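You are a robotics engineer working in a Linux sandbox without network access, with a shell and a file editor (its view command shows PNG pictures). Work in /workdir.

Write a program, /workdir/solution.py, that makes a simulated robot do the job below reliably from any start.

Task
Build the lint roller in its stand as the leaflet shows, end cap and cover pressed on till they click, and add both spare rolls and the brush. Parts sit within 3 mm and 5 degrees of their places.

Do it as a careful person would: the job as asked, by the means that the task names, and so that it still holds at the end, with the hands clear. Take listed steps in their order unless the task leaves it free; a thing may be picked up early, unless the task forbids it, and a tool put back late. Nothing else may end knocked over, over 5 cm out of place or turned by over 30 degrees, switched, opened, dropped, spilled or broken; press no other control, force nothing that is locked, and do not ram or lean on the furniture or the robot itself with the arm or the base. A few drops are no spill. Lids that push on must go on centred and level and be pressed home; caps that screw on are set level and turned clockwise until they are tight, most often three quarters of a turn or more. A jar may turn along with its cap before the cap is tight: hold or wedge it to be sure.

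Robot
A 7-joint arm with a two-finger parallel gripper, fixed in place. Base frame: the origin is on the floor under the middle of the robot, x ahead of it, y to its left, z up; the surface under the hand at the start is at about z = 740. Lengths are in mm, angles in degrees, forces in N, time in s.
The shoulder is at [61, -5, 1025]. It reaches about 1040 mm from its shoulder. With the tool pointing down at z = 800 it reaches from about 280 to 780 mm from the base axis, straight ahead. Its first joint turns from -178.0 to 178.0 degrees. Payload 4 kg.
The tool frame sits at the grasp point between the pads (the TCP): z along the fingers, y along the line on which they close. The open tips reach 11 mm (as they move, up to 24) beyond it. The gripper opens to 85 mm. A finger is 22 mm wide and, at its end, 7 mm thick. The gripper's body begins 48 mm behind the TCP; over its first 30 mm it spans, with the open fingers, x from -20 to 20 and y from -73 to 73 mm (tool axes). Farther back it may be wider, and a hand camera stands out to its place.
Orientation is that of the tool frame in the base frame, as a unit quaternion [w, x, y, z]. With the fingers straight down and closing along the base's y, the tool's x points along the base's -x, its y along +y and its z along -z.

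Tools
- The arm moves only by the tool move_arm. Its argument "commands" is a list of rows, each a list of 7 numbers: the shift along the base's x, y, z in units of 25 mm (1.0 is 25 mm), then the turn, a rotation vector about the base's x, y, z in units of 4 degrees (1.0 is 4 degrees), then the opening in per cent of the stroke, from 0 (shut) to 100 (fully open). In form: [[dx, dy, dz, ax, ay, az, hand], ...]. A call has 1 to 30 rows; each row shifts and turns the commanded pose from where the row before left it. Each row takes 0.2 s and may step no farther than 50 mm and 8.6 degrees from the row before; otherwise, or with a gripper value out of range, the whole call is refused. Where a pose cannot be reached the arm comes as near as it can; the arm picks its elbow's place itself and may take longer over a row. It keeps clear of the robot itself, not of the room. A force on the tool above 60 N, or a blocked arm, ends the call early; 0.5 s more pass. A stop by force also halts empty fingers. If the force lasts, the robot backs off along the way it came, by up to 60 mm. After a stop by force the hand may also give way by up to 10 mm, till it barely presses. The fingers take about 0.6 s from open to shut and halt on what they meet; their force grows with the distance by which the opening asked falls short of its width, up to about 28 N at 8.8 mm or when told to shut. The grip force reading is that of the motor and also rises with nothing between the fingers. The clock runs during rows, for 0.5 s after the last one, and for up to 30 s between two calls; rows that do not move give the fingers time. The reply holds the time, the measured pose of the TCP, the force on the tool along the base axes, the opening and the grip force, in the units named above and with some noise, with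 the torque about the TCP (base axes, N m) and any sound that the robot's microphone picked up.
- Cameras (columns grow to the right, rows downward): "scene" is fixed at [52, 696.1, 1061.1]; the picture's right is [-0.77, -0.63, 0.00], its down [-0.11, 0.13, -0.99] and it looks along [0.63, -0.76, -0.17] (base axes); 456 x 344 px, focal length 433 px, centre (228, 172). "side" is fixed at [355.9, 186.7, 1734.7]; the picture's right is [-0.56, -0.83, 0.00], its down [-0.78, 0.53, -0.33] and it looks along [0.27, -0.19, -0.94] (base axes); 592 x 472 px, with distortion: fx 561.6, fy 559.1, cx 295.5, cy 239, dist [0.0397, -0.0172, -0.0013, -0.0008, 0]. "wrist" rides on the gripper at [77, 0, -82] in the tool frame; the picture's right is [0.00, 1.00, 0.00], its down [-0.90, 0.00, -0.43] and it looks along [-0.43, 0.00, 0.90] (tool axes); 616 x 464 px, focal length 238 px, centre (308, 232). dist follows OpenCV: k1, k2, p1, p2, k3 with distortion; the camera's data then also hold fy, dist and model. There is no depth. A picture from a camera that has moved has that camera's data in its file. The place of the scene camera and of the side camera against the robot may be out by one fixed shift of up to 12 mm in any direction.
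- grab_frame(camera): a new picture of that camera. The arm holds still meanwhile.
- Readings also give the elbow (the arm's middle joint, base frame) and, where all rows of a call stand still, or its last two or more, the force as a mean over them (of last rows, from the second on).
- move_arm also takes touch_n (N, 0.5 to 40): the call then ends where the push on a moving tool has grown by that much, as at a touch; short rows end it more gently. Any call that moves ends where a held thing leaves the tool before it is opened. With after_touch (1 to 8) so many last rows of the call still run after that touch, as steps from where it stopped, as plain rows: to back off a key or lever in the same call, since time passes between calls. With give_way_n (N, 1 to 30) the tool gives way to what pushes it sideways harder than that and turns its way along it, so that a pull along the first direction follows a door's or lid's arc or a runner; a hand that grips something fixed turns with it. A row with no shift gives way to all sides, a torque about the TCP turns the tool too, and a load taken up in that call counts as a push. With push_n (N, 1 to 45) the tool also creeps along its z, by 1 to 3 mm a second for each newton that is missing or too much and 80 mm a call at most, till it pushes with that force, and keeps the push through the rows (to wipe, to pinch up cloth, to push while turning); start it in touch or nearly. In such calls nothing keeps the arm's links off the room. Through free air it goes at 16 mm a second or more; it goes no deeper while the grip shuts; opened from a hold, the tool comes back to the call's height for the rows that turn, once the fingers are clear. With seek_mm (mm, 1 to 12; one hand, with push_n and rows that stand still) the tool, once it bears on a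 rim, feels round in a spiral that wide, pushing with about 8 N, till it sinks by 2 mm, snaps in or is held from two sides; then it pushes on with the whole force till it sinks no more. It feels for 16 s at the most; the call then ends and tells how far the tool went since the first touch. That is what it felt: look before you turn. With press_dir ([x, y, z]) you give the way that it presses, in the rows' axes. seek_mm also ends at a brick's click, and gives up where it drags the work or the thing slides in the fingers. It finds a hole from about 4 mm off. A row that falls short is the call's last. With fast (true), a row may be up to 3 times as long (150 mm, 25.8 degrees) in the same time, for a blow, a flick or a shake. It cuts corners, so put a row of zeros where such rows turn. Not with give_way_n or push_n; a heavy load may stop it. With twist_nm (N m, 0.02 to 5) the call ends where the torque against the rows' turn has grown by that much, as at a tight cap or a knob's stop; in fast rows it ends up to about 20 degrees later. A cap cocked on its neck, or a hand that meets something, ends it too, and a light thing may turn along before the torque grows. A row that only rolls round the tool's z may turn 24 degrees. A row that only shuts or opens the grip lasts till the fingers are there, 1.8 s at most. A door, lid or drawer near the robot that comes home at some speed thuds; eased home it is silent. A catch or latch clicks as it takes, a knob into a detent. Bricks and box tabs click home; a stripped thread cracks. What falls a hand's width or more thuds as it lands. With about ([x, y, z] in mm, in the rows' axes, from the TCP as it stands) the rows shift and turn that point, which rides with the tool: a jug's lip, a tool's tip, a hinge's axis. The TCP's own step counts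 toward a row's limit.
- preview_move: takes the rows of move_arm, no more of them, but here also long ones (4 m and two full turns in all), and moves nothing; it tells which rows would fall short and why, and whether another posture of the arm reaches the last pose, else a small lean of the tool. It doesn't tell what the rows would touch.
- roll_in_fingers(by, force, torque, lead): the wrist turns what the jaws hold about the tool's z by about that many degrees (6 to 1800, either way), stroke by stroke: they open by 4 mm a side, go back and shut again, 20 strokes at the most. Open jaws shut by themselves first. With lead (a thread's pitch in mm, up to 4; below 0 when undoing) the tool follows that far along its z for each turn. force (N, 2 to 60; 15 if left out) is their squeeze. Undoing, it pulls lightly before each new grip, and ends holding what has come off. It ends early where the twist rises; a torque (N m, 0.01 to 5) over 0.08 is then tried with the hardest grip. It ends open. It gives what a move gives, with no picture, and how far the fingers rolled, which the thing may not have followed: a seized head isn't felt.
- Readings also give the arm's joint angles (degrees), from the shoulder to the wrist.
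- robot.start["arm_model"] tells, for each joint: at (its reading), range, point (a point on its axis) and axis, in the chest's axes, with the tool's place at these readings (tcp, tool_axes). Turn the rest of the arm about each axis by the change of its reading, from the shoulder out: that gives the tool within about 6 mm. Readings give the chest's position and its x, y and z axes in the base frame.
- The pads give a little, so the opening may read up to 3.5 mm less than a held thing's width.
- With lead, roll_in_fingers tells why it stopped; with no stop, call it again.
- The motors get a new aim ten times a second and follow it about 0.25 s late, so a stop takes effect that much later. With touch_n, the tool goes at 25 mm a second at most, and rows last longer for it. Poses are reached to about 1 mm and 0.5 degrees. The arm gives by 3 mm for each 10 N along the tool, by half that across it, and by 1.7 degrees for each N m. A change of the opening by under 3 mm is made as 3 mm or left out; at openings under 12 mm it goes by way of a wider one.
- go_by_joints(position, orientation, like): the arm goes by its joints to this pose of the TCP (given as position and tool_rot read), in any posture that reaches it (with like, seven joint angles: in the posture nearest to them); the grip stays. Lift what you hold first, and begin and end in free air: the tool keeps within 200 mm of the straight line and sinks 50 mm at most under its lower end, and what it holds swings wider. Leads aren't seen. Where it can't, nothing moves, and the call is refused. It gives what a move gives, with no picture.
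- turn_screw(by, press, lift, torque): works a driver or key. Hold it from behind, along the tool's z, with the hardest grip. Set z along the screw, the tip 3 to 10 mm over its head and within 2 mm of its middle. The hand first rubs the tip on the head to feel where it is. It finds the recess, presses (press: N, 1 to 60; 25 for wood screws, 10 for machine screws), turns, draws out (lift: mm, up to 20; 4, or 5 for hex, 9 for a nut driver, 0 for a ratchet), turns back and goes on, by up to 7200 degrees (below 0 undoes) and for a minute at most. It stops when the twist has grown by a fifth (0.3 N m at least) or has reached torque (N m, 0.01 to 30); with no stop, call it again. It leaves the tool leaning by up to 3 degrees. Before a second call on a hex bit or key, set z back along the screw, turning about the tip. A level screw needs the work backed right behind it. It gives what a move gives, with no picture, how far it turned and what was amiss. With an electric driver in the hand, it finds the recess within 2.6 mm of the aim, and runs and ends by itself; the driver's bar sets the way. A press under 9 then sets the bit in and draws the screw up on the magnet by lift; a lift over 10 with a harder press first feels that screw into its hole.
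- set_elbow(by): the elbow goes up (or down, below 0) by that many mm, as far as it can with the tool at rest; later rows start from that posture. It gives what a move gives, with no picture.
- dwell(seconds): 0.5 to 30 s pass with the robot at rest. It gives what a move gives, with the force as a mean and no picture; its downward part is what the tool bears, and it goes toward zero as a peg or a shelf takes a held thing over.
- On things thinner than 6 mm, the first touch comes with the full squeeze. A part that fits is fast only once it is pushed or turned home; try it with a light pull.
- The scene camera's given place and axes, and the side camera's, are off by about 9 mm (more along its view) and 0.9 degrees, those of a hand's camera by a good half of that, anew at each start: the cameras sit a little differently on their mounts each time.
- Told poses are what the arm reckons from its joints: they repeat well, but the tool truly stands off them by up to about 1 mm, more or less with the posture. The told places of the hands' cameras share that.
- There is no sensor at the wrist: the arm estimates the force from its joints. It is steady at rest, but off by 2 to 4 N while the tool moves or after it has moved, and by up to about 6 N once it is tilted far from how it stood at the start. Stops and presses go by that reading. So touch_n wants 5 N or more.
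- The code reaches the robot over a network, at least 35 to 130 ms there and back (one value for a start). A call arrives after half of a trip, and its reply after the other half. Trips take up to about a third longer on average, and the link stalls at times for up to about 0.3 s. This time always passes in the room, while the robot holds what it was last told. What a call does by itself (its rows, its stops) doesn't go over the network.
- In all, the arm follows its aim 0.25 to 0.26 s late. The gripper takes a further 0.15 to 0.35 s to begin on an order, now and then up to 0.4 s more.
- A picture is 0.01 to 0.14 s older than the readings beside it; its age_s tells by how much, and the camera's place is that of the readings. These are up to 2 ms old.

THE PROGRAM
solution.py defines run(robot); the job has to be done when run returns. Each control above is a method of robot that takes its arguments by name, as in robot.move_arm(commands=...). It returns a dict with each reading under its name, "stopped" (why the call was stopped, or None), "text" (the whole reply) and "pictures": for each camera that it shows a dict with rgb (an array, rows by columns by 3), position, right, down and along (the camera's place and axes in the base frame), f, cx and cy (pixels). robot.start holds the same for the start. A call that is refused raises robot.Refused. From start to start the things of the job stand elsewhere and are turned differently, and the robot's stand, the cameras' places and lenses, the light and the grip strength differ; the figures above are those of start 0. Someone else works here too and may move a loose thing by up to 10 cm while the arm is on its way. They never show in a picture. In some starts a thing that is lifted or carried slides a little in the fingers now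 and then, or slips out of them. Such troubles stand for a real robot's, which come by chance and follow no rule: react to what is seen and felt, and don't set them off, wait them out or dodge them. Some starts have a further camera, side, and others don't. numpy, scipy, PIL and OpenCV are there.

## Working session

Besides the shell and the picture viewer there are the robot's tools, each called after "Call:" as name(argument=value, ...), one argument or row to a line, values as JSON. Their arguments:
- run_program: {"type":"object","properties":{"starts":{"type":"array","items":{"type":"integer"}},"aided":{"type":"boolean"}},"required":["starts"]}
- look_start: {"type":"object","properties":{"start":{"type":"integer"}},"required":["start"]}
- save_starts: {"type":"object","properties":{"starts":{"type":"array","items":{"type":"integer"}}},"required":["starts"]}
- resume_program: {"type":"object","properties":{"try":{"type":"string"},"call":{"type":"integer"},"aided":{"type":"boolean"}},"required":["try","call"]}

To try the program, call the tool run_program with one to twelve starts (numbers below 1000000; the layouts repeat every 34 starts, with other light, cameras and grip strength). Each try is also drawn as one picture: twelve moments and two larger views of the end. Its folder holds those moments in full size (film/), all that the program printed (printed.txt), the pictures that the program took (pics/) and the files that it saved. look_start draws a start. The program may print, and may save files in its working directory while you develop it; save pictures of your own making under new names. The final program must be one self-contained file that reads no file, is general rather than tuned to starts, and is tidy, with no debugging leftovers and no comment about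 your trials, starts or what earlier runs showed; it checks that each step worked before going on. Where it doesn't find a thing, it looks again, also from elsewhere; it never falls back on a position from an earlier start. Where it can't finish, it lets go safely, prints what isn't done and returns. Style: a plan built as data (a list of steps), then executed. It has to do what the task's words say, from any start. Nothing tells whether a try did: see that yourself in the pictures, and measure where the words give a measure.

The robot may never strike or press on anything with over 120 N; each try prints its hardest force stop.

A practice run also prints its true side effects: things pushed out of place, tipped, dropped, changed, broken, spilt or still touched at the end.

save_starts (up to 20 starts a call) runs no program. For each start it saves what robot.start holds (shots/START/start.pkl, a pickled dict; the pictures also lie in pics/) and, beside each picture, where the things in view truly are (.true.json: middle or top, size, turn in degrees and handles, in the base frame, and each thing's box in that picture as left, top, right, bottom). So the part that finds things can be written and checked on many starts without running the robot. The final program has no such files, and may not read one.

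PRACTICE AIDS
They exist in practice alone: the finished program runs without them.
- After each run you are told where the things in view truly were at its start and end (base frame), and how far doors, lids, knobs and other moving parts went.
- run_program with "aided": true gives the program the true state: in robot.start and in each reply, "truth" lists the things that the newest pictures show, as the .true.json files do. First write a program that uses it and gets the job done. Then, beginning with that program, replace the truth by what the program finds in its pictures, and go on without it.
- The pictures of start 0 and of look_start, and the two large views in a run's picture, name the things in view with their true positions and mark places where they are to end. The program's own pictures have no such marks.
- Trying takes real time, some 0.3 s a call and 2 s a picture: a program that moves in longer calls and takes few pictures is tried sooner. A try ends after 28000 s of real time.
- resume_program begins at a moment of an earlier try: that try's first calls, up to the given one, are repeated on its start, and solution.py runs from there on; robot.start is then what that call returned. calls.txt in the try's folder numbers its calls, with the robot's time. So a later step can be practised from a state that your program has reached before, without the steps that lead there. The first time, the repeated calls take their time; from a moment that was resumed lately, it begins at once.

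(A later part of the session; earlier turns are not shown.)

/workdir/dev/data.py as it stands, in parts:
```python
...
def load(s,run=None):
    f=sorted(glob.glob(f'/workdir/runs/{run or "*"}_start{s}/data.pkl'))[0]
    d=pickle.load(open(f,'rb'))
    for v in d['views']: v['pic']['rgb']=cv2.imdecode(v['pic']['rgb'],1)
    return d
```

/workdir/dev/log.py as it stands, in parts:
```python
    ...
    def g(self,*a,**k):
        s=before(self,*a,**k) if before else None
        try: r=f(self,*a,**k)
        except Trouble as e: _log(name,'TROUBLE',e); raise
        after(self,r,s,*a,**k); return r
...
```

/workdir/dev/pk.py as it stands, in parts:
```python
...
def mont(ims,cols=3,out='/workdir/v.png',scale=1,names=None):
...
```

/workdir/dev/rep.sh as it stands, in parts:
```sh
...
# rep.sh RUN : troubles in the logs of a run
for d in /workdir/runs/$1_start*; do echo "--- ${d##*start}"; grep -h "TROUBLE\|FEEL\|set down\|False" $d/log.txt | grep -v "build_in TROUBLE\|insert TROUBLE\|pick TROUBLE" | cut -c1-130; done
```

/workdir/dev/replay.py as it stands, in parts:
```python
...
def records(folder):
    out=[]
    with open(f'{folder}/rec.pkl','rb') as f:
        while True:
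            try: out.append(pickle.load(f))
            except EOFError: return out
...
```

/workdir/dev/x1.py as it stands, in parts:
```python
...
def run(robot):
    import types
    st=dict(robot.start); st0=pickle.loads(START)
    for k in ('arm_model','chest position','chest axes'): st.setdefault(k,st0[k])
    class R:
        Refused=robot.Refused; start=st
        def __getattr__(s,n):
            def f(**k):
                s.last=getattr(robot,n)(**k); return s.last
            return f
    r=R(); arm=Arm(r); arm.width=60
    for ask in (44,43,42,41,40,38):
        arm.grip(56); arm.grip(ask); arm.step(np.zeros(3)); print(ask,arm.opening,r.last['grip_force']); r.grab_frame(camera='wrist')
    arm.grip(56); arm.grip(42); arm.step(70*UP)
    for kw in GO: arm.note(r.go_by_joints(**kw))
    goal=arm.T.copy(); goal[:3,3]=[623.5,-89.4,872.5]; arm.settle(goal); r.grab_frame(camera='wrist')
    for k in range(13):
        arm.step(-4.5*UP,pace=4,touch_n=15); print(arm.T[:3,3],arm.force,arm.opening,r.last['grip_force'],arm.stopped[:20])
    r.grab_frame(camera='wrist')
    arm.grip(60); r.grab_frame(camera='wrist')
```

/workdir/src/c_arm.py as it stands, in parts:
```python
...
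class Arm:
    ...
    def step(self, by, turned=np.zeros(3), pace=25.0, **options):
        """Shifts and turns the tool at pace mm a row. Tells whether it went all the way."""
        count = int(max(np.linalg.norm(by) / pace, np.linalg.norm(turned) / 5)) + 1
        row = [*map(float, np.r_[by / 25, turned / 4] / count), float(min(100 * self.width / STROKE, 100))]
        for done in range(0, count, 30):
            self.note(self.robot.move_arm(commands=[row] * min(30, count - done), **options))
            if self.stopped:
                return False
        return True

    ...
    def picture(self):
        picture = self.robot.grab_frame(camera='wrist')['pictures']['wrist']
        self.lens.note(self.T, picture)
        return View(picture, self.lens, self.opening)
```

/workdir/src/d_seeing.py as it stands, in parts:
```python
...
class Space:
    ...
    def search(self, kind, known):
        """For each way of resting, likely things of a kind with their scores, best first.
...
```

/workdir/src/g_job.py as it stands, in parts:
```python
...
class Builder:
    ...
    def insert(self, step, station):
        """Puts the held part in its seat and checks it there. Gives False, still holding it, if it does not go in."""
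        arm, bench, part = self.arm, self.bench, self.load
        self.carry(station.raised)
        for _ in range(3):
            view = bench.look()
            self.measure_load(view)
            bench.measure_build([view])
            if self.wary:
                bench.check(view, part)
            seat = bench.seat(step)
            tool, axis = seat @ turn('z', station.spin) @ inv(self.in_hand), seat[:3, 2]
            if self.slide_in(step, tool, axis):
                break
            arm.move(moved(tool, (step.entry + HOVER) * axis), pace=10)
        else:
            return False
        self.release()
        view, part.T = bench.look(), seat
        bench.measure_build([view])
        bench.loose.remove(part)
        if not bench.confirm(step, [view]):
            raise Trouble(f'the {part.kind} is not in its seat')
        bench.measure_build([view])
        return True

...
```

View /workdir/runs/020_start54/film.png

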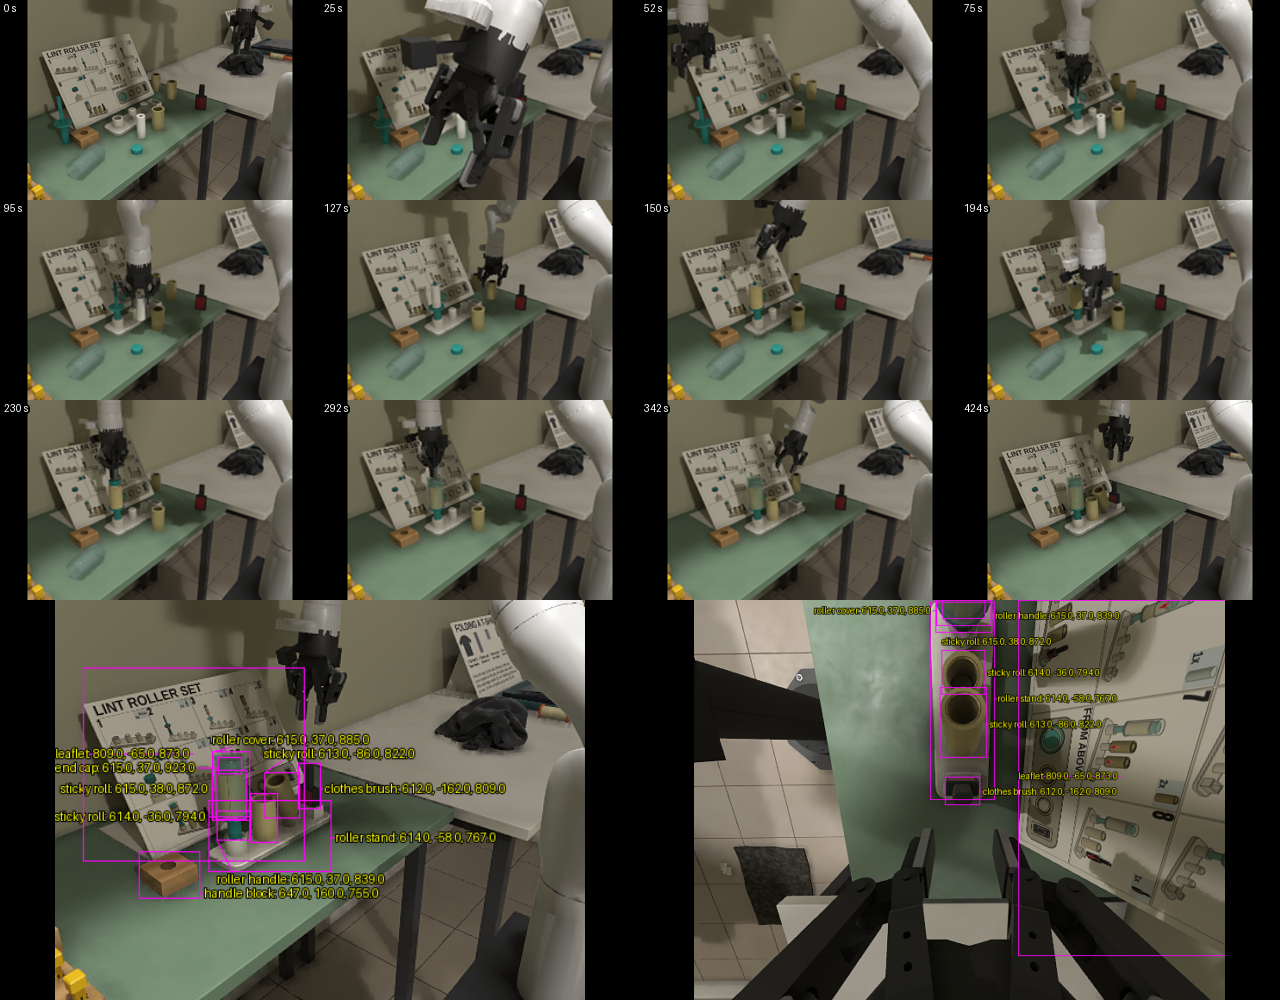

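```bash
cd /workdir/dev; cat > q.py <<'E'
from replay import *
import re
for d in sorted(glob.glob('/workdir/runs/0[12][890]_start*'),key=lambda s:(s.split('/')[-1][:3],int(s.split('start')[-1]))):
    if d.split('/')[-1][:3] not in ('018','019','020'): continue
    try: recs=[r for r in records(d) if 'refused' not in r[2]]
    except Exception as e: continue
    L=open(d+'/log.txt').read().split('\n'); out=[]
    for l in L:
        if 'picked roll' in l:
            n=int(l.split()[0]); g=recs[n-1]; ask=g[1]['commands'][0][6]*.85
            j=n-1
            while recs[j-1][0]=='grab_frame' or recs[j][0]!='move_arm' or abs(recs[j][1]['commands'][0][6]*.85-ask)<.1: j-=1
            off=recs[j][2]['opening']-recs[j][1]['commands'][0][6]*.85
            out.append('| %.1f %+.1f %.1f %.1fN t%s'%(ask,off,recs[n][2]['opening'],recs[n][2]['grip_force'],re.search(r'tilt (\d+)',l)[1]))
        elif 'slid roll' in l: out.append('ok' if 'True' in l else 'X%.0f'%float(re.search(r'\[(.*?)\]',l)[1].split()[2]))
        elif 'FEEL' in l and out and 'picked' not in l and cur=='roll': out.append('f')
        elif 'slipped' in l and 'slide_in' in l: out.append('SLIP')
        if 'picked' in l: cur=l.split()[2]
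    print(d.split('/')[-1].replace('start',''),*out)
E
python3 q.py
```

```text
018_15 | 41.3 -0.2 43.6 5.5N t10 ok | 41.3 +0.6 43.2 6.0N t30 ok | 41.3 +1.4 42.8 5.5N t10 ok
018_18 | 41.3 +0.2 43.2 6.9N t10 ok | 41.3 -0.2 43.2 8.1N t15 | 41.3 +0.6 43.2 7.6N t15 | 41.3 +0.6 43.2 7.9N t15
018_24
018_25 | 41.3 +0.2 42.9 5.5N t10 ok | 41.3 +0.2 43.1 6.2N t30 ok | 41.3 +0.7 43.1 5.1N t0 ok
018_26
018_27 | 41.3 +0.2 42.4 4.3N t10 ok | 41.3 -0.2 43.2 8.3N t15 ok | 41.3 +1.0 43.2 7.7N t10 ok
018_28 | 41.3 +0.2 42.9 3.9N t10 ok | 41.3 +0.2 42.9 3.6N t40 ok | 41.3 +0.7 43.6 5.9N t10 ok
018_29 | 41.3 +0.2 43.5 5.2N t10 ok | 41.3 +0.7 43.2 5.5N t10 ok | 41.3 -0.3 44.8 0.3N t30 ok | 41.3 +0.2 42.8 4.7N t0 ok
018_30 | 41.3 +0.2 42.9 5.6N t10 ok | 41.3 -0.2 42.5 3.8N t30 ok | 41.3 +0.7 42.9 4.2N t0 ok
018_31 | 41.3 +0.2 43.3 6.8N t10 ok | 41.3 -0.2 43.3 8.3N t15 ok | 41.3 -1.3 43.7 6.8N t0 ok
018_32 | 41.3 +0.1 43.2 6.8N t20 SLIP | 41.3 +0.1 42.3 4.3N t20 ok | 41.3 -0.2 43.2 5.9N t30 ok | 41.3 +0.1 42.0 4.5N t30 ok
018_33
019_0 | 40.5 +0.2 42.9 4.1N t10 ok | 40.5 +0.2 42.9 4.5N t15 ok | 40.5 -0.1 42.9 5.0N t10 ok
019_1 | 40.5 +0.2 41.9 5.8N t10 ok | 40.5 +0.6 42.2 7.4N t30 f ok | 40.5 -0.1 42.2 5.1N t10 ok
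019_2 | 40.5 +0.6 42.4 5.3N t10 ok | 40.5 +0.2 43.2 6.7N t30 ok | 40.5 +0.6 43.2 8.3N t10 ok
019_3 | 40.5 -0.1 42.9 8.1N t10 ok | 40.5 +0.2 42.4 6.5N t15 ok | 40.5 -0.1 42.1 8.1N t10 ok
019_4 | 40.5 +0.6 42.8 7.5N t10 ok | 40.5 +0.6 43.2 8.0N t15 ok | 40.5 +1.1 42.8 8.0N t10 ok
019_5 | 40.5 +0.5 43.2 6.2N t20 ok | 40.5 -0.2 43.2 5.9N t40 | 40.5 +0.1 42.8 4.3N t30 ok | 40.5 +0.5 43.2 6.7N t30 ok
019_6 | 40.5 +0.7 42.4 5.9N t10 ok | 40.5 -0.1 42.4 3.8N t50 ok | 40.5 +0.2 43.2 6.4N t10 ok
019_7 | 40.5 +0.6 42.5 6.4N t10 ok | 40.5 +0.2 42.9 7.6N t30 ok | 40.5 +0.6 43.3 7.1N t50 ok
019_8 | 40.5 +0.5 42.9 8.3N t10 ok | 40.5 +0.2 42.9 7.0N t30 ok | 40.5 +0.5 42.9 10.0N t10 ok
019_9 | 40.5 +0.1 43.7 7.1N t10 ok | 40.5 +0.6 42.8 6.2N t30 ok | 40.5 +0.6 42.8 5.5N t0 ok
019_10 | 40.5 -0.2 43.2 7.3N t10 ok | 40.5 -0.2 42.5 5.4N t15 ok | 40.5 +0.5 43.2 9.0N t10 ok
019_11 | 40.5 +0.2 42.8 7.0N t10 ok | 40.5 +0.2 42.8 6.9N t40 | 40.5 +0.6 42.8 6.4N t40 | 40.5 +0.6 42.8 6.9N t40 ok | 40.5 +0.2 43.2 6.5N t40 ok
020_46 | 40.5 +0.7 42.8 5.5N t10 ok | 40.5 -0.2 43.3 6.4N t15 ok | 40.5 -0.2 42.8 5.6N t10 ok
020_47 | 40.5 -0.2 42.9 6.8N t10 ok | 40.5 +0.7 42.9 7.9N t30 f ok | 40.5 -0.2 42.9 8.2N t10 f ok
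020_48 | 40.5 +0.2 43.2 7.3N t20 ok | 40.5 +0.6 42.0 6.9N t40 ok | 40.5 +0.2 42.8 6.6N t10 ok
020_49 | 40.5 -0.2 42.8 8.2N t10 ok | 40.5 -0.2 42.8 8.1N t30 X34 X31 f X27 | 40.5 +0.6 42.8 8.4N t30 f X29 f X28 ok | 40.5 +0.6 42.4 6.7N t10 ok
020_50 | 40.5 +0.2 42.8 8.0N t10 ok | 40.5 +0.2 43.3 8.8N t15 ok | 40.5 +1.1 42.8 6.1N t20 ok
020_51 | 40.5 -0.1 43.0 6.6N t10 X60 X56 ok | 40.5 +0.2 42.3 6.0N t30 ok | 40.5 +0.2 42.7 6.3N t10 f ok
020_52 | 40.5 +0.2 43.2 7.3N t10 ok
020_53 | 40.5 +0.2 43.2 7.9N t10 ok | 40.5 +0.2 43.2 6.1N t40 ok | 40.5 +1.0 42.8 5.8N t10 ok
020_54 | 40.5 -0.2 42.5 9.0N t10 SLIP | 40.5 +0.6 42.2 6.1N t30 X32 ok | 40.5 +0.2 42.2 7.7N t30 X30 X34 ok
020_55 | 40.5 +0.3 42.8 9.9N t10 ok | 40.5 +0.3 42.8 9.5N t30 ok | 40.5 +0.6 42.0 9.6N t20 X33 ok
020_56 | 40.5 +0.6 42.8 7.8N t10 ok | 40.5 +0.1 42.8 6.3N t30 ok | 40.5 +1.1 43.2 7.2N t10 ok
020_57 | 40.5 -0.2 42.9 6.1N t10 ok | 40.5 +0.2 42.9 7.7N t50 ok | 40.5 +0.6 42.9 8.4N t10 ok
```

```bash
cd /workdir/dev; cat > calls.py <<'E'
from replay import *
# calls.py folder from to [kind]
recs=[r for r in records('/workdir/runs/'+sys.argv[1]) if 'refused' not in r[2]]
last=None
for n in range(int(sys.argv[2]),int(sys.argv[3])+1):
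    name,kw,r=recs[n]
    if name=='grab_frame':
        tr=[t for t in r.get('truth') or [] if len(sys.argv)>4 and sys.argv[4] in t['name']]
        t=min(tr,key=lambda t:np.linalg.norm(np.array(t['centre'])-last)) if tr and last is not None else None
        st=[x for x in r.get('truth') or [] if 'stand' in x['name']]
        print(n,'pic',t and (t['centre'],t['tilt']),st and (st[0]['centre'],st[0].get('turn',st[0].get('yaw')))); continue
    last=np.array(r['position'])
    c=np.array(kw['commands']) if 'commands' in kw else None
    print(n,name[:4],'' if c is None else '%d %s'%(len(c),(c[:,:3].sum(0)*25).round(1)),{k:v for k,v in kw.items() if k in('touch_n','push_n')} or '',r['position'],'F',r['wrist_force'],'op',r['opening'],r['grip_force'],r.get('heard') or '',(r['stopped'] or '')[:60])
E
python3 calls.py 020_start54 234 250 sticky; echo; python3 calls.py 020_start54 266 293 sticky
```

```text
234 go_b   [614.4, -36.5, 926.9] F [0.4, 1.2, 0.4] op 42.2 6.2  
235 go_b   [615.4, -36.5, 876.9] F [1.1, 3.1, -0.1] op 42.2 5.7  
236 pic ([615.0, -34.0, 848.0], 0) ([614.0, -58.0, 767.0], -91.0)
237 move 1 [-1.8 -3.1 -6.6]  [612.7, -39.4, 870.9] F [1.3, 3.2, 0.5] op 42.2 5.8  
238 move 1 [ 0.9 -0.2 -0.6]  [614.6, -39.7, 870.4] F [2.0, 0.9, 0.6] op 42.2 5.8  
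239 move 1 [-1.   0.1 -0.1]  [612.5, -39.7, 870.1] F [1.9, 1.6, 0.5] op 42.2 6.3  
240 move 5 [  0.   -0.  -17.8] {'touch_n': 6} [613.6, -39.2, 854.6] F [0.5, 1.5, 3.9] op 42.2 5.9  
241 pic ([614.0, -36.0, 830.0], 0) ([614.0, -58.0, 767.0], -91.0)
242 move 3 [ 0.  -0.4 21.7]  [612.6, -40.1, 873.9] F [0.4, 1.5, -0.8] op 42.2 5.5  
243 pic ([613.0, -38.0, 849.0], 0) ([614.0, -58.0, 767.0], -91.0)
244 move 1 [ 1.3  1.  -8.4]  [614.0, -38.9, 865.4] F [0.2, 1.8, 1.6] op 42.2 5.1  
245 move 5 [  0.   -0.  -17.9] {'touch_n': 6} [614.0, -39.0, 847.1] F [0.7, 3.2, 0.0] op 42.2 6.5  
246 pic ([614.0, -36.0, 824.0], 0) ([614.0, -58.0, 767.0], -91.0)
247 move 8 [  0.   -0.  -31.7] {'touch_n': 8} [613.8, -38.8, 814.9] F [2.1, 1.8, 1.4] op 42.2 6.0  
248 move 1 [0. 0. 0.]  [614.4, -39.7, 814.8] F [0.9, 2.3, 1.5] op 60.7 0.0  
249 move 5 [ -0.3 -30.5 116. ]  [613.6, -69.9, 931.4] F [1.7, 2.0, 0.9] op 60.7 0.0  
250 pic ([615.0, 38.0, 872.0], 0) ([614.0, -58.0, 767.0], -91.0)

266 go_b   [613.1, -103.2, 877.4] F [0.4, 2.2, -0.7] op 42.2 8.1  
267 go_b   [613.3, -103.4, 877.1] F [0.3, 2.1, -0.8] op 42.2 7.4  
268 pic ([613.0, -103.0, 849.0], 1) ([614.0, -58.0, 767.0], -91.0)
269 move 1 [-0.4  2.6 -5.7]  [613.2, -100.0, 871.2] F [1.9, 2.3, -0.3] op 42.2 7.7  
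270 move 1 [-0.3 -0.8  0.2]  [612.8, -101.8, 872.6] F [0.8, 1.5, 0.4] op 42.2 8.1  
271 move 1 [ 0.1  1.  -1.2]  [612.7, -100.7, 870.0] F [1.2, 2.3, 0.4] op 42.2 8.2  
272 move 5 [  0.   -0.  -16.6] {'touch_n': 6} [613.4, -100.1, 857.7] F [0.1, 0.3, 5.6] op 41.4 7.1  
273 move 2 [ 0.  -0.  -4.3] {'touch_n': 8} [613.2, -100.6, 853.7] F [0.7, 1.5, 6.8] op 41.4 7.8  
274 pic ([613.0, -99.0, 830.0], 2) ([614.0, -58.0, 767.0], -91.0)
275 move 3 [-0.3 -0.2 23.7]  [612.1, -100.5, 873.3] F [1.7, 2.3, -0.8] op 41.4 6.8  
276 pic ([612.0, -99.0, 851.0], 2) ([614.0, -58.0, 767.0], -91.0)
277 move 1 [ 0.9 -2.6 -9.2]  [613.1, -102.9, 864.5] F [0.7, 2.2, 0.1] op 41.4 6.9  
278 move 1 [-0.1 -0.2 -0.4]  [613.0, -103.3, 864.1] F [1.1, 2.7, 0.5] op 41.4 6.5  
279 move 1 [-0.   0.2 -0. ]  [612.9, -103.8, 863.9] F [1.2, 2.7, 0.7] op 41.4 6.8  
280 move 5 [  0.   -0.  -17.8] {'touch_n': 6} [613.3, -103.2, 849.9] F [1.3, 2.4, 0.9] op 41.4 6.9  stopped in row 5: the force on the tool changed by as much a
281 pic ([613.0, -101.0, 831.0], 0) ([614.0, -58.0, 767.0], -91.0)
282 move 3 [-0.3  0.1 20.2]  [612.9, -103.5, 870.3] F [0.2, 2.0, -1.2] op 41.4 6.3  
283 pic ([613.0, -101.0, 852.0], 1) ([614.0, -58.0, 767.0], -91.0)
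284 move 1 [ 0.1  0.5 -8.8]  [612.5, -102.5, 860.8] F [-0.4, 3.0, -0.4] op 41.4 6.1  
285 move 1 [ 0.5 -0.5  0.7]  [613.5, -103.4, 862.2] F [1.2, 3.3, 0.7] op 41.4 6.6  
286 move 1 [-0.5  0.4 -0.7]  [612.6, -102.4, 861.5] F [0.9, 2.7, 0.0] op 41.4 6.0  
287 move 5 [  0.  -0. -18.] {'touch_n': 6} [613.3, -103.0, 848.2] F [-0.1, 3.8, 0.9] op 41.4 6.7  stopped in row 5: the force on the tool changed by as much a
288 move 2 [ 0.  -0.  -4.7] {'touch_n': 8} [613.4, -102.4, 847.0] F [0.7, 3.3, 6.5] op 41.4 6.4  
289 pic ([613.0, -100.0, 830.0], 1) ([614.0, -58.0, 767.0], -91.0)
290 move 10 [  0.   -0.  -36.3] {'touch_n': 8} [613.2, -102.2, 811.0] F [-0.6, 3.3, 5.7] op 42.2 8.3  
291 move 1 [0. 0. 0.]  [613.2, -102.2, 810.7] F [1.8, 2.2, 0.5] op 60.7 0.0  
292 move 5 [ -0.1 -36.  114.5]  [612.8, -139.6, 922.1] F [1.2, 2.0, -1.2] op 60.7 0.1  
293 pic ([613.0, -86.0, 822.0], 22) ([614.0, -58.0, 767.0], -91.0)
```

```bash
cd /workdir/dev; python3 calls.py 020_start49 222 247 sticky; echo; python3 calls.py 020_start51 92 116 sticky; echo;  python3 calls.py 020_start54 95 102 sticky
```

```text
222 go_b   [574.3, -30.6, 988.5] F [-0.5, -0.6, -0.5] op 42.8 8.0  
223 go_b   [638.0, -14.2, 877.9] F [-0.8, -0.7, 0.4] op 42.8 7.3  
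224 pic ([639.0, -15.0, 847.0], 0) ([639.0, 6.0, 767.0], 89.0)
225 move 1 [-1.3  0.6 -5. ]  [637.0, -13.7, 873.1] F [-0.4, 0.1, -0.7] op 42.8 7.6  
226 move 1 [-0.3  0.1 -0.2]  [636.4, -12.9, 873.1] F [-1.1, -0.6, -0.9] op 42.8 8.0  
227 move 1 [ 0.3 -0.7 -0.2]  [636.4, -14.3, 872.8] F [-0.2, 0.9, -0.3] op 42.8 8.0  
228 move 5 [ -0.    0.  -17.9] {'touch_n': 6} [636.3, -14.1, 859.9] F [1.8, 0.3, 0.0] op 42.8 7.3  stopped in row 5: the force on the tool changed by as much a
229 move 2 [-0.  0. -5.] {'touch_n': 8} [636.9, -14.0, 858.9] F [0.1, 0.2, 5.5] op 42.8 7.8  
230 pic ([638.0, -15.0, 830.0], 0) ([639.0, 6.0, 767.0], 89.0)
231 move 3 [-0.2  0.4 20. ]  [636.4, -14.3, 875.8] F [-0.8, -0.4, -0.7] op 42.8 7.6  
232 pic ([637.0, -15.0, 847.0], 0) ([639.0, 6.0, 767.0], 89.0)
233 move 1 [ 0.2  1.2 -4.4]  [636.5, -12.2, 870.9] F [-1.0, 0.6, 0.2] op 42.8 8.2  
234 move 1 [ 0.1 -0.9  0.5]  [636.5, -13.0, 871.6] F [-1.8, 0.9, 1.6] op 42.8 8.5  
235 move 1 [ 0.1 -0.1 -0.2]  [637.1, -13.9, 871.5] F [-1.9, 1.3, 1.0] op 42.8 7.9  
236 move 5 [ -0.    0.  -18.1] {'touch_n': 6} [637.2, -14.2, 857.6] F [-0.7, -0.6, 5.4] op 42.8 8.6  
237 move 2 [-0.   0.  -4.2] {'touch_n': 8} [637.5, -13.6, 854.0] F [-1.3, -0.4, 5.8] op 42.8 7.7  
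238 pic ([639.0, -15.0, 830.0], 0) ([639.0, 6.0, 767.0], 89.0)
239 move 3 [-0.9  0.5 23.4]  [635.5, -12.8, 872.8] F [0.3, 0.9, -0.4] op 42.8 8.2  
240 pic ([637.0, -14.0, 849.0], 1) ([639.0, 6.0, 767.0], 89.0)
241 move 1 [ 1.1  0.  -7. ]  [636.2, -13.3, 865.1] F [-0.7, 0.1, -0.6] op 42.8 8.1  
242 move 1 [0.4 0.5 0.7]  [637.0, -12.1, 866.6] F [-1.0, -0.2, -1.6] op 42.8 8.4  
243 move 1 [-0.4 -0.7 -0.8]  [637.1, -13.3, 865.8] F [-1.7, -0.7, 0.3] op 42.8 7.8  
244 move 5 [ -0.   0. -18.] {'touch_n': 6} [637.2, -13.1, 853.3] F [0.6, 1.1, 1.6] op 42.8 8.0  stopped in row 5: the force on the tool changed by as much a
245 move 2 [-0.   0.  -5.5] {'touch_n': 8} [637.8, -13.5, 852.1] F [0.4, 1.0, 8.3] op 42.8 7.6  
246 move 3 [0. 0. 0.] {'push_n': 8} [637.1, -12.3, 844.3] F [0.3, 0.4, 1.4] op 42.8 8.5  stopped in row 3: it sank and bears again, or is held from t
247 pic ([638.0, -14.0, 830.0], 2) ([639.0, 6.0, 767.0], 89.0)

92 go_b   [620.8, -14.4, 1006.7] F [1.0, -0.3, -0.6] op 43.0 6.2  
93 pic ([621.0, -15.0, 978.0], 0) ([625.0, -109.0, 767.0], -88.0)
94 move 1 [ 1.2 -0.3 -6. ]  [622.2, -14.2, 1000.1] F [0.5, 0.5, -0.4] op 43.0 5.9  
95 move 1 [-0.2 -0.5  0.6]  [622.4, -15.3, 1001.8] F [0.6, 0.0, -1.9] op 43.0 6.0  
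96 move 1 [-0.4  0.6 -1.1]  [622.5, -14.0, 1000.5] F [0.5, -1.2, -1.6] op 43.0 5.9  
97 move 5 [ -0.1   0.1 -17.8] {'touch_n': 6} [621.9, -14.4, 982.3] F [0.5, -1.2, -0.6] op 43.0 6.2  
98 pic ([622.0, -14.0, 953.0], 0) ([625.0, -109.0, 767.0], -88.0)
99 move 21 [ -0.6   0.2 -83.6] {'touch_n': 8} [622.7, -14.2, 979.1] F [0.2, -0.5, -0.4] op 42.7 7.6  stopped in row 4: the force on the tool changed by as much a
100 move 21 [ -0.5   0.2 -80.4] {'touch_n': 14} [623.3, -15.0, 961.0] F [0.2, 0.5, -2.0] op 42.7 8.6  stopped in row 9: the force on the tool changed by as much a
101 move 5 [-1.3  0.3 45.7]  [620.6, -13.7, 1007.0] F [-0.1, -1.0, -2.4] op 42.7 7.6  
102 pic ([615.0, -14.0, 1000.0], 2) ([625.0, -109.0, 767.0], -88.0)
103 move 2 [ 6.2 -0.5 -0.5]  [626.0, -15.0, 1006.7] F [-1.1, -0.3, -1.4] op 42.7 7.2  
104 move 1 [ 0.8  0.8 -0.2]  [627.7, -13.8, 1006.7] F [-0.3, -0.8, -1.1] op 42.7 7.1  
105 move 1 [-0.9 -0.4 -0.2]  [626.7, -14.5, 1006.5] F [-0.2, -0.2, -1.1] op 42.7 6.9  
106 move 5 [ -0.2   0.  -18. ] {'touch_n': 6} [626.5, -14.5, 988.1] F [-0.6, 0.3, -1.5] op 42.7 7.6  
107 pic ([622.0, -15.0, 980.0], 5) ([625.0, -109.0, 767.0], -88.0)
108 move 21 [ -0.9   0.2 -83.6] {'touch_n': 8} [627.3, -14.5, 962.0] F [0.4, -1.0, -1.4] op 42.7 7.3  stopped in row 9: the force on the tool changed by as much a
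109 move 15 [ -0.6   0.1 -57.5] {'touch_n': 14} [630.1, -14.9, 962.2] F [0.5, 0.4, 2.7] op 42.0 5.7  stopped in row 5: the force on the tool changed by as much a
110 move 6 [-3.3  0.7 50.3]  [626.4, -13.8, 1010.1] F [0.8, 0.4, -2.1] op 42.3 5.2  
111 pic ([619.0, -15.0, 1002.0], 1) ([625.0, -109.0, 767.0], -88.0)
112 move 1 [-0.7  0.4 -3.3]  [626.1, -14.3, 1006.4] F [1.3, 0.0, -1.9] op 42.0 5.3  
113 move 1 [-0.4  0.9  0.4]  [625.7, -13.2, 1006.4] F [-0.6, 0.6, -2.0] op 42.3 5.2  
114 move 1 [ 0.  -0.2  0.4]  [625.7, -13.1, 1007.9] F [0.1, 0.8, -2.0] op 42.3 5.5  
115 move 5 [ -0.1  -0.  -19.1] {'touch_n': 6} [625.9, -13.2, 988.7] F [1.0, -1.0, -0.9] op 42.0 4.8  
116 pic ([619.0, -14.0, 979.0], 3) ([625.0, -109.0, 767.0], -88.0)

95 pic None ([614.0, -58.0, 767.0], -91.0)
96 move 1 [ 0.3 -0.6 -6. ]  [615.6, 35.8, 1000.7] F [0.9, 1.5, -2.0] op 42.5 8.7  
97 move 1 [-0.1  1.   0.3]  [616.1, 37.4, 1001.9] F [-0.2, 0.4, -2.9] op 42.5 9.4  
98 move 1 [-0.6 -0.6 -0.9]  [615.2, 36.4, 1000.6] F [-0.2, 1.5, -3.0] op 42.5 8.9  
99 move 5 [  0.    0.1 -17.6] {'touch_n': 6} [615.5, 36.8, 983.5] F [0.3, 2.1, 0.7] op 42.5 8.7  
100 pic ([615.0, 37.0, 954.0], 1) ([614.0, -58.0, 767.0], -91.0)
101 move 22 [  0.    0.3 -84.5] {'touch_n': 8} [614.6, 37.0, 964.5] F [2.8, 1.3, -0.8] op 41.4 7.8  stopped in row 5: the held thing left the tool; the commande
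102 move 1 [0. 0. 0.]  [614.5, 36.8, 964.4] F [1.0, 1.1, 1.1] op 59.2 0.0  
```

```bash
cd /workdir/dev; python3 calls.py 020_start54 226 234 sticky; python3 - <<'E'
from replay import *
recs=[r for r in records('/workdir/runs/020_start54') if 'refused' not in r[2]]
for n in (231,236,241):
  for t in recs[n][2].get('truth') or []:
    if 'sticky' in t['name']: print(n,t)
E
cat > /workdir/solution.py <<'E'
import numpy as np, cv2, pickle
def run(robot):
    out=[]
    def g(w):
        r=robot.move_arm(commands=[[0,0,0,0,0,0,w/.85]]); r2=robot.dwell(seconds=0.5); return r,r2
    for ask in (47,45,44,43.5,43,42.5,42,41.5,41,40.5,39.5,38,0,43,43,43,42,42,42):
        g(52); r,r2=g(ask)
        p=robot.grab_frame(camera='wrist')['pictures']['wrist']
        out.append((ask,r2['opening'],r2['grip_force'],p))
        print(ask,r['opening'],r['grip_force'],r2['opening'],r2['grip_force'])
    pickle.dump(out,open('sq.pkl','wb'))
E
```

```text
226 pic None ([614.0, -58.0, 767.0], -91.0)
227 move 10 [ -7.2   6.9 -38.5] {'touch_n': 8} [507.8, -60.5, 809.8] F [1.0, 2.7, -0.9] op 64.4 0.1  
228 move 1 [-0.4  0.2 -0.7]  [507.0, -60.1, 809.2] F [0.9, 2.7, -0.6] op 64.0 0.1  
229 move 1 [ 0.4 -0.2 -0.1]  [507.1, -60.0, 809.4] F [0.9, 2.9, -0.7] op 64.4 0.0  
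230 move 1 [ 0.3 -0.3 -0.3]  [508.0, -60.7, 808.1] F [0.0, 2.4, -2.3] op 64.4 0.1  
231 pic ([506.0, -59.0, 780.0], 0) ([614.0, -58.0, 767.0], -91.0)
232 move 1 [0. 0. 0.]  [508.0, -60.7, 808.6] F [0.2, 2.1, -1.6] op 42.2 5.8  
233 move 3 [ 0.  0. 70.]  [508.3, -61.0, 879.1] F [1.1, 0.7, -0.6] op 42.2 6.1  
234 go_b   [614.4, -36.5, 926.9] F [0.4, 1.2, 0.4] op 42.2 6.2  
231 {'name': 'sticky roll', 'centre': [506.0, -59.0, 780.0], 'size': [46.0, 46.0, 80.0], 'yaw': -3.0, 'tilt': 0, 'foot_top_z': [740.0, 820.0]}
231 {'name': 'sticky roll', 'centre': [615.0, 38.0, 872.0], 'size': [46.0, 46.0, 80.0], 'yaw': -44.0, 'tilt': 0, 'foot_top_z': [832.0, 912.0]}
231 {'name': 'sticky roll', 'centre': [744.0, -325.0, 780.0], 'size': [46.0, 46.0, 80.0], 'yaw': -140.0, 'tilt': 0, 'foot_top_z': [740.0, 820.0]}
236 {'name': 'sticky roll', 'centre': [615.0, -34.0, 848.0], 'size': [46.0, 46.0, 80.0], 'yaw': -48.0, 'tilt': 0, 'foot_top_z': [808.0, 888.0]}
236 {'name': 'sticky roll', 'centre': [615.0, 38.0, 872.0], 'size': [46.0, 46.0, 80.0], 'yaw': -44.0, 'tilt': 0, 'foot_top_z': [832.0, 912.0]}
236 {'name': 'sticky roll', 'centre': [744.0, -325.0, 780.0], 'size': [46.0, 46.0, 80.0], 'yaw': -140.0, 'tilt': 0, 'foot_top_z': [740.0, 820.0]}
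241 {'name': 'sticky roll', 'centre': [614.0, -36.0, 830.0], 'size': [46.0, 46.0, 80.0], 'yaw': -46.0, 'tilt': 0, 'foot_top_z': [790.0, 870.0]}
241 {'name': 'sticky roll', 'centre': [615.0, 38.0, 872.0], 'size': [46.0, 46.0, 80.0], 'yaw': -44.0, 'tilt': 0, 'foot_top_z': [832.0, 912.0]}
241 {'name': 'sticky roll', 'centre': [744.0, -325.0, 780.0], 'size': [46.0, 46.0, 80.0], 'yaw': -140.0, 'tilt': 0, 'foot_top_z': [740.0, 820.0]}
```

Call:
resume_program(
  try="020_start54",
  call=231,
)

```text
start 54: the program ran to its end; ended at 409 s after 95 calls; force stops 0; side effects: lr roll0 is still touched; picture: runs/021_start54/film.png
truly, at the start (base frame, mm): roller stand middle [614.0, -58.0, 767.0], turned -91.0 degrees; roller handle middle [684.0, 207.0, 825.0], turned 40.0 degrees; spool middle [516.0, 19.0, 781.0], turned -155.0 degrees; sticky roll middle [506.0, -59.0, 780.0], turned -3.0 degrees; sticky roll middle [630.0, -301.0, 780.0], turned -67.0 degrees; sticky roll middle [744.0, -325.0, 780.0], turned -140.0 degrees; clothes brush middle [467.0, -289.0, 795.0], turned 106.0 degrees; end cap middle [468.0, 92.0, 748.0], turned -78.0 degrees; roller cover middle [521.0, 240.0, 767.0], turned -77.0 degrees
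truly, at the end (base frame, mm): roller stand middle [614.0, -58.0, 767.0], turned -91.0 degrees; roller handle middle [615.0, 37.0, 839.0], turned 24.0 degrees; spool middle [615.0, 37.0, 873.0], turned -104.0 degrees; sticky roll middle [506.0, -58.0, 780.0], turned 0.0 degrees; sticky roll middle [615.0, 38.0, 872.0], turned -44.0 degrees; sticky roll middle [744.0, -325.0, 780.0], turned -140.0 degrees; clothes brush middle [467.0, -289.0, 795.0], turned 106.0 degrees; end cap middle [615.0, 37.0, 923.0], turned -109.0 degrees; roller cover middle [615.0, 37.0, 885.0], turned 101.0 degrees; handle block middle [647.0, 160.0, 755.0], turned -94.0 degrees; leaflet middle [809.0, -65.0, 873.0], turned -91.0 degrees
47 47.4 0.1 47.4 0.1
45 45.1 0.0 45.1 0.0
44 44.4 0.3 44.4 0.5
43.5 43.7 1.1 43.7 1.4
43 43.3 2.1 43.3 2.2
42.5 43.3 2.5 43.3 2.7
42 42.9 2.8 42.9 3.1
41.5 42.5 5.2 42.5 5.1
41 42.5 4.7 42.5 4.5
40.5 42.2 5.6 42.2 6.0
39.5 41.1 9.4 41.1 9.0
38 40.7 13.2 40.7 13.0
0 39.2 38.5 39.2 38.7
43 43.7 0.6 43.7 0.6
43 43.7 0.5 43.7 0.7
43 43.3 1.3 43.3 1.9
42 42.9 1.8 42.9 2.3
42 42.9 3.2 42.9 2.9
42 43.3 3.7 42.9 2.5
```

```bash
cd /workdir/dev; python3 - <<'E'
from replay import *
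o=pickle.load(open('/workdir/runs/021_start54/sq.pkl','rb'))
ims=[];names=[]
for k in (0,2,4,6,7,9,10,12):
    ask,op,f,p=o[k]; im=np.asarray(p['rgb'])[200:400,208:408]
    ims.append(cv2.resize((255*(im/255.)**.6).astype(np.uint8),None,fx=1.6,fy=1.6,interpolation=cv2.INTER_CUBIC)); names.append(f'{ask} {op} {f}N')
mont(ims,4,scale=1,names=names)
E
```

```text
(no output)
```

View /workdir/v.png

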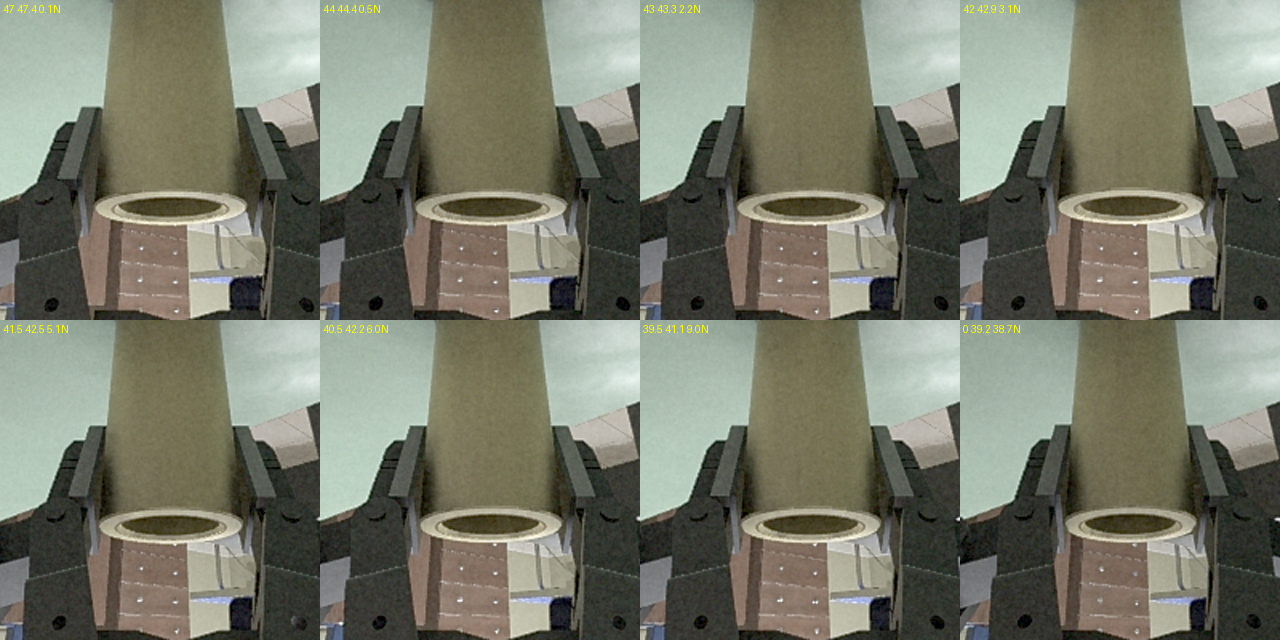

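```bash
cd /workdir/dev; grep -v "  build\|  load" ../runs/020_start52/log.txt | cut -c1-220 | tail -32 | head -20; python3 calls.py 020_start52 140 165 cover
```

```text
103   measure cap [-0.19  0.58 -0.  ] [-0.  0.  0.] m 1.00 0.94 0.84 est-true [ 0.85  0.16 -0.92] tilt 0/0.0
105   measure cap [ 0.53 -0.47 -0.  ] [ 0. -0.  0.] m 1.00 1.00 0.79 est-true [ 1.38 -0.31 -0.92] tilt 0/0.0
110   measure cap [-0.19 -0.11 -0.  ] [ 0. -0. -0.] m 1.00 0.95 0.79 est-true [ 1.19 -0.42 -0.93] tilt 0/0.0
112 picked cap cost 21 tilt 10 op 38.0 [46. 39. -5. 94.  2. 38. 10.]
122 slid cap True [0.42 0.6  0.99] [ 0.28 -0.46  0.03] F [1.8 0.7 4.5]  clicks 0 [40. 47. -1. 54.  0. 70.  5.]
125   confirm cap True m 1.00 1.00 0.43 est-true [-0.12 -0.66 -2.07] tilt 0/0.4
143 pressed cap
143 == step 3 True 53s
147   measure cover [ 0.39 -1.43  0.  ] [-0.    0.    0.08] m 1.00 0.93 0.53 est-true [ 1.34 -0.66 -0.46] tilt 90/90.0
149   measure cover [ 0.13 -0.45  0.  ] [ 0. -0.  0.] m 0.98 0.84 0.48 est-true [ 1.47 -1.11 -0.46] tilt 90/90.0
154   measure cover [0.21 0.66 0.  ] [ 0.   -0.   -0.17] m 0.77 0.75 0.50 est-true [ 1.7  -0.59 -0.46] tilt 90/90.0
156 pick TROUBLE the part slipped out of the fingers
156 build_in TROUBLE the part slipped out of the fingers
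181   open end evidence 0.0398
181 survey 10 level 739.4 4 stan(513,517,0) leaf(645,638,29) roll(515,289,0) roll(688,390,0) brus(309,551,0) cove(392,870,90)
181 build_in TROUBLE the cover cannot be taken where it is
207   open end evidence -0.0429
207 survey 10 level 739.4 4 stan(513,517,0) leaf(646,637,29) roll(515,289,0) roll(688,390,0) brus(309,551,0) cove(393,870,90)
207 build_in TROUBLE the cover cannot be taken where it is
233   open end evidence -0.0372
140 move 1 [-0.3 -0.1 -2.5]  [562.5, 437.4, 955.6] F [0.1, 1.0, 22.2] op 0.0 22.2 snap 
141 move 5 [ 2.1  2.8 22.5]  [562.3, 437.2, 956.6] F [0.4, 1.1, -0.4] op 0.0 23.4  
142 move 5 [ -8.6  -8.6 119.4]  [553.4, 428.7, 1076.6] F [0.7, 1.3, -2.3] op 0.0 23.5  
143 pic ([402.0, 837.0, 767.0], 90) ([512.0, 517.0, 767.0], 120.0)
144 go_b   [399.1, 807.4, 881.8] F [0.5, 0.8, -1.6] op 0.0 22.6  
145 go_b   [399.0, 807.2, 882.7] F [0.8, 1.0, -1.5] op 0.0 23.1  
146 move 1 [0. 0. 0.]  [399.0, 807.2, 882.8] F [0.8, 0.9, -1.4] op 85.2 0.1  
147 pic ([402.0, 837.0, 767.0], 90) ([512.0, 517.0, 767.0], 120.0)
148 move 4 [ 16.9  19.4 -75.9]  [416.2, 826.8, 805.9] F [0.2, 1.5, -1.7] op 85.2 0.1  
149 pic ([402.0, 837.0, 767.0], 90) ([512.0, 517.0, 767.0], 120.0)
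150 move 10 [  8.1   9.7 -36.8] {'touch_n': 8} [424.0, 836.5, 769.3] F [0.0, 1.7, -3.2] op 85.2 0.0  
151 move 1 [ 0.3 -0.  -0.2]  [424.0, 836.9, 768.9] F [1.3, 0.7, -4.4] op 85.2 0.1  
152 move 1 [ 0.3 -0.4  0.2]  [424.2, 837.0, 769.3] F [1.3, 0.6, -4.5] op 85.2 0.0  
153 move 1 [ 0.1 -0.5 -0.2]  [424.2, 836.4, 769.9] F [1.6, 1.7, -4.3] op 85.2 0.0  
154 pic ([402.0, 837.0, 767.0], 90) ([512.0, 517.0, 767.0], 120.0)
155 move 1 [0. 0. 0.]  [424.5, 836.7, 770.2] F [2.6, 3.3, -2.5] op 54.4 18.0  
156 move 3 [ 0.  0. 70.]  [424.8, 836.2, 839.8] F [-0.6, 2.4, -0.3] op 51.2 0.3  stopped in row 3: the held thing left the tool; the commande
157 move 1 [0. 0. 0.]  [424.7, 836.2, 839.7] F [-0.6, 2.4, -0.4] op 69.2 0.0  
158 move 5 [-25.  -30.9 113.2]  [399.5, 805.2, 953.2] F [0.9, 0.9, 0.1] op 68.8 0.1  
159 move 5 [  0.    0.  106.8]  [399.2, 803.4, 1047.9] F [0.4, 1.5, -2.0] op 68.8 0.1  
160 move 1 [0. 0. 0.]  [399.1, 803.4, 1047.9] F [0.3, 1.6, -2.0] op 84.8 0.1  
161 go_b   [350.2, 654.9, 1113.9] F [1.9, 0.7, -1.0] op 85.2 0.0  
162 go_b   [182.9, 418.8, 1060.2] F [0.9, 2.0, -0.2] op 85.2 0.0  
163 pic ([392.0, 870.0, 767.0], 90) ([512.0, 517.0, 767.0], 120.0)
164 go_b   [307.1, 362.0, 1059.9] F [0.4, 0.8, -2.2] op 85.2 0.2  
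165 pic ([392.0, 870.0, 767.0], 90) ([512.0, 517.0, 767.0], 120.0)
```

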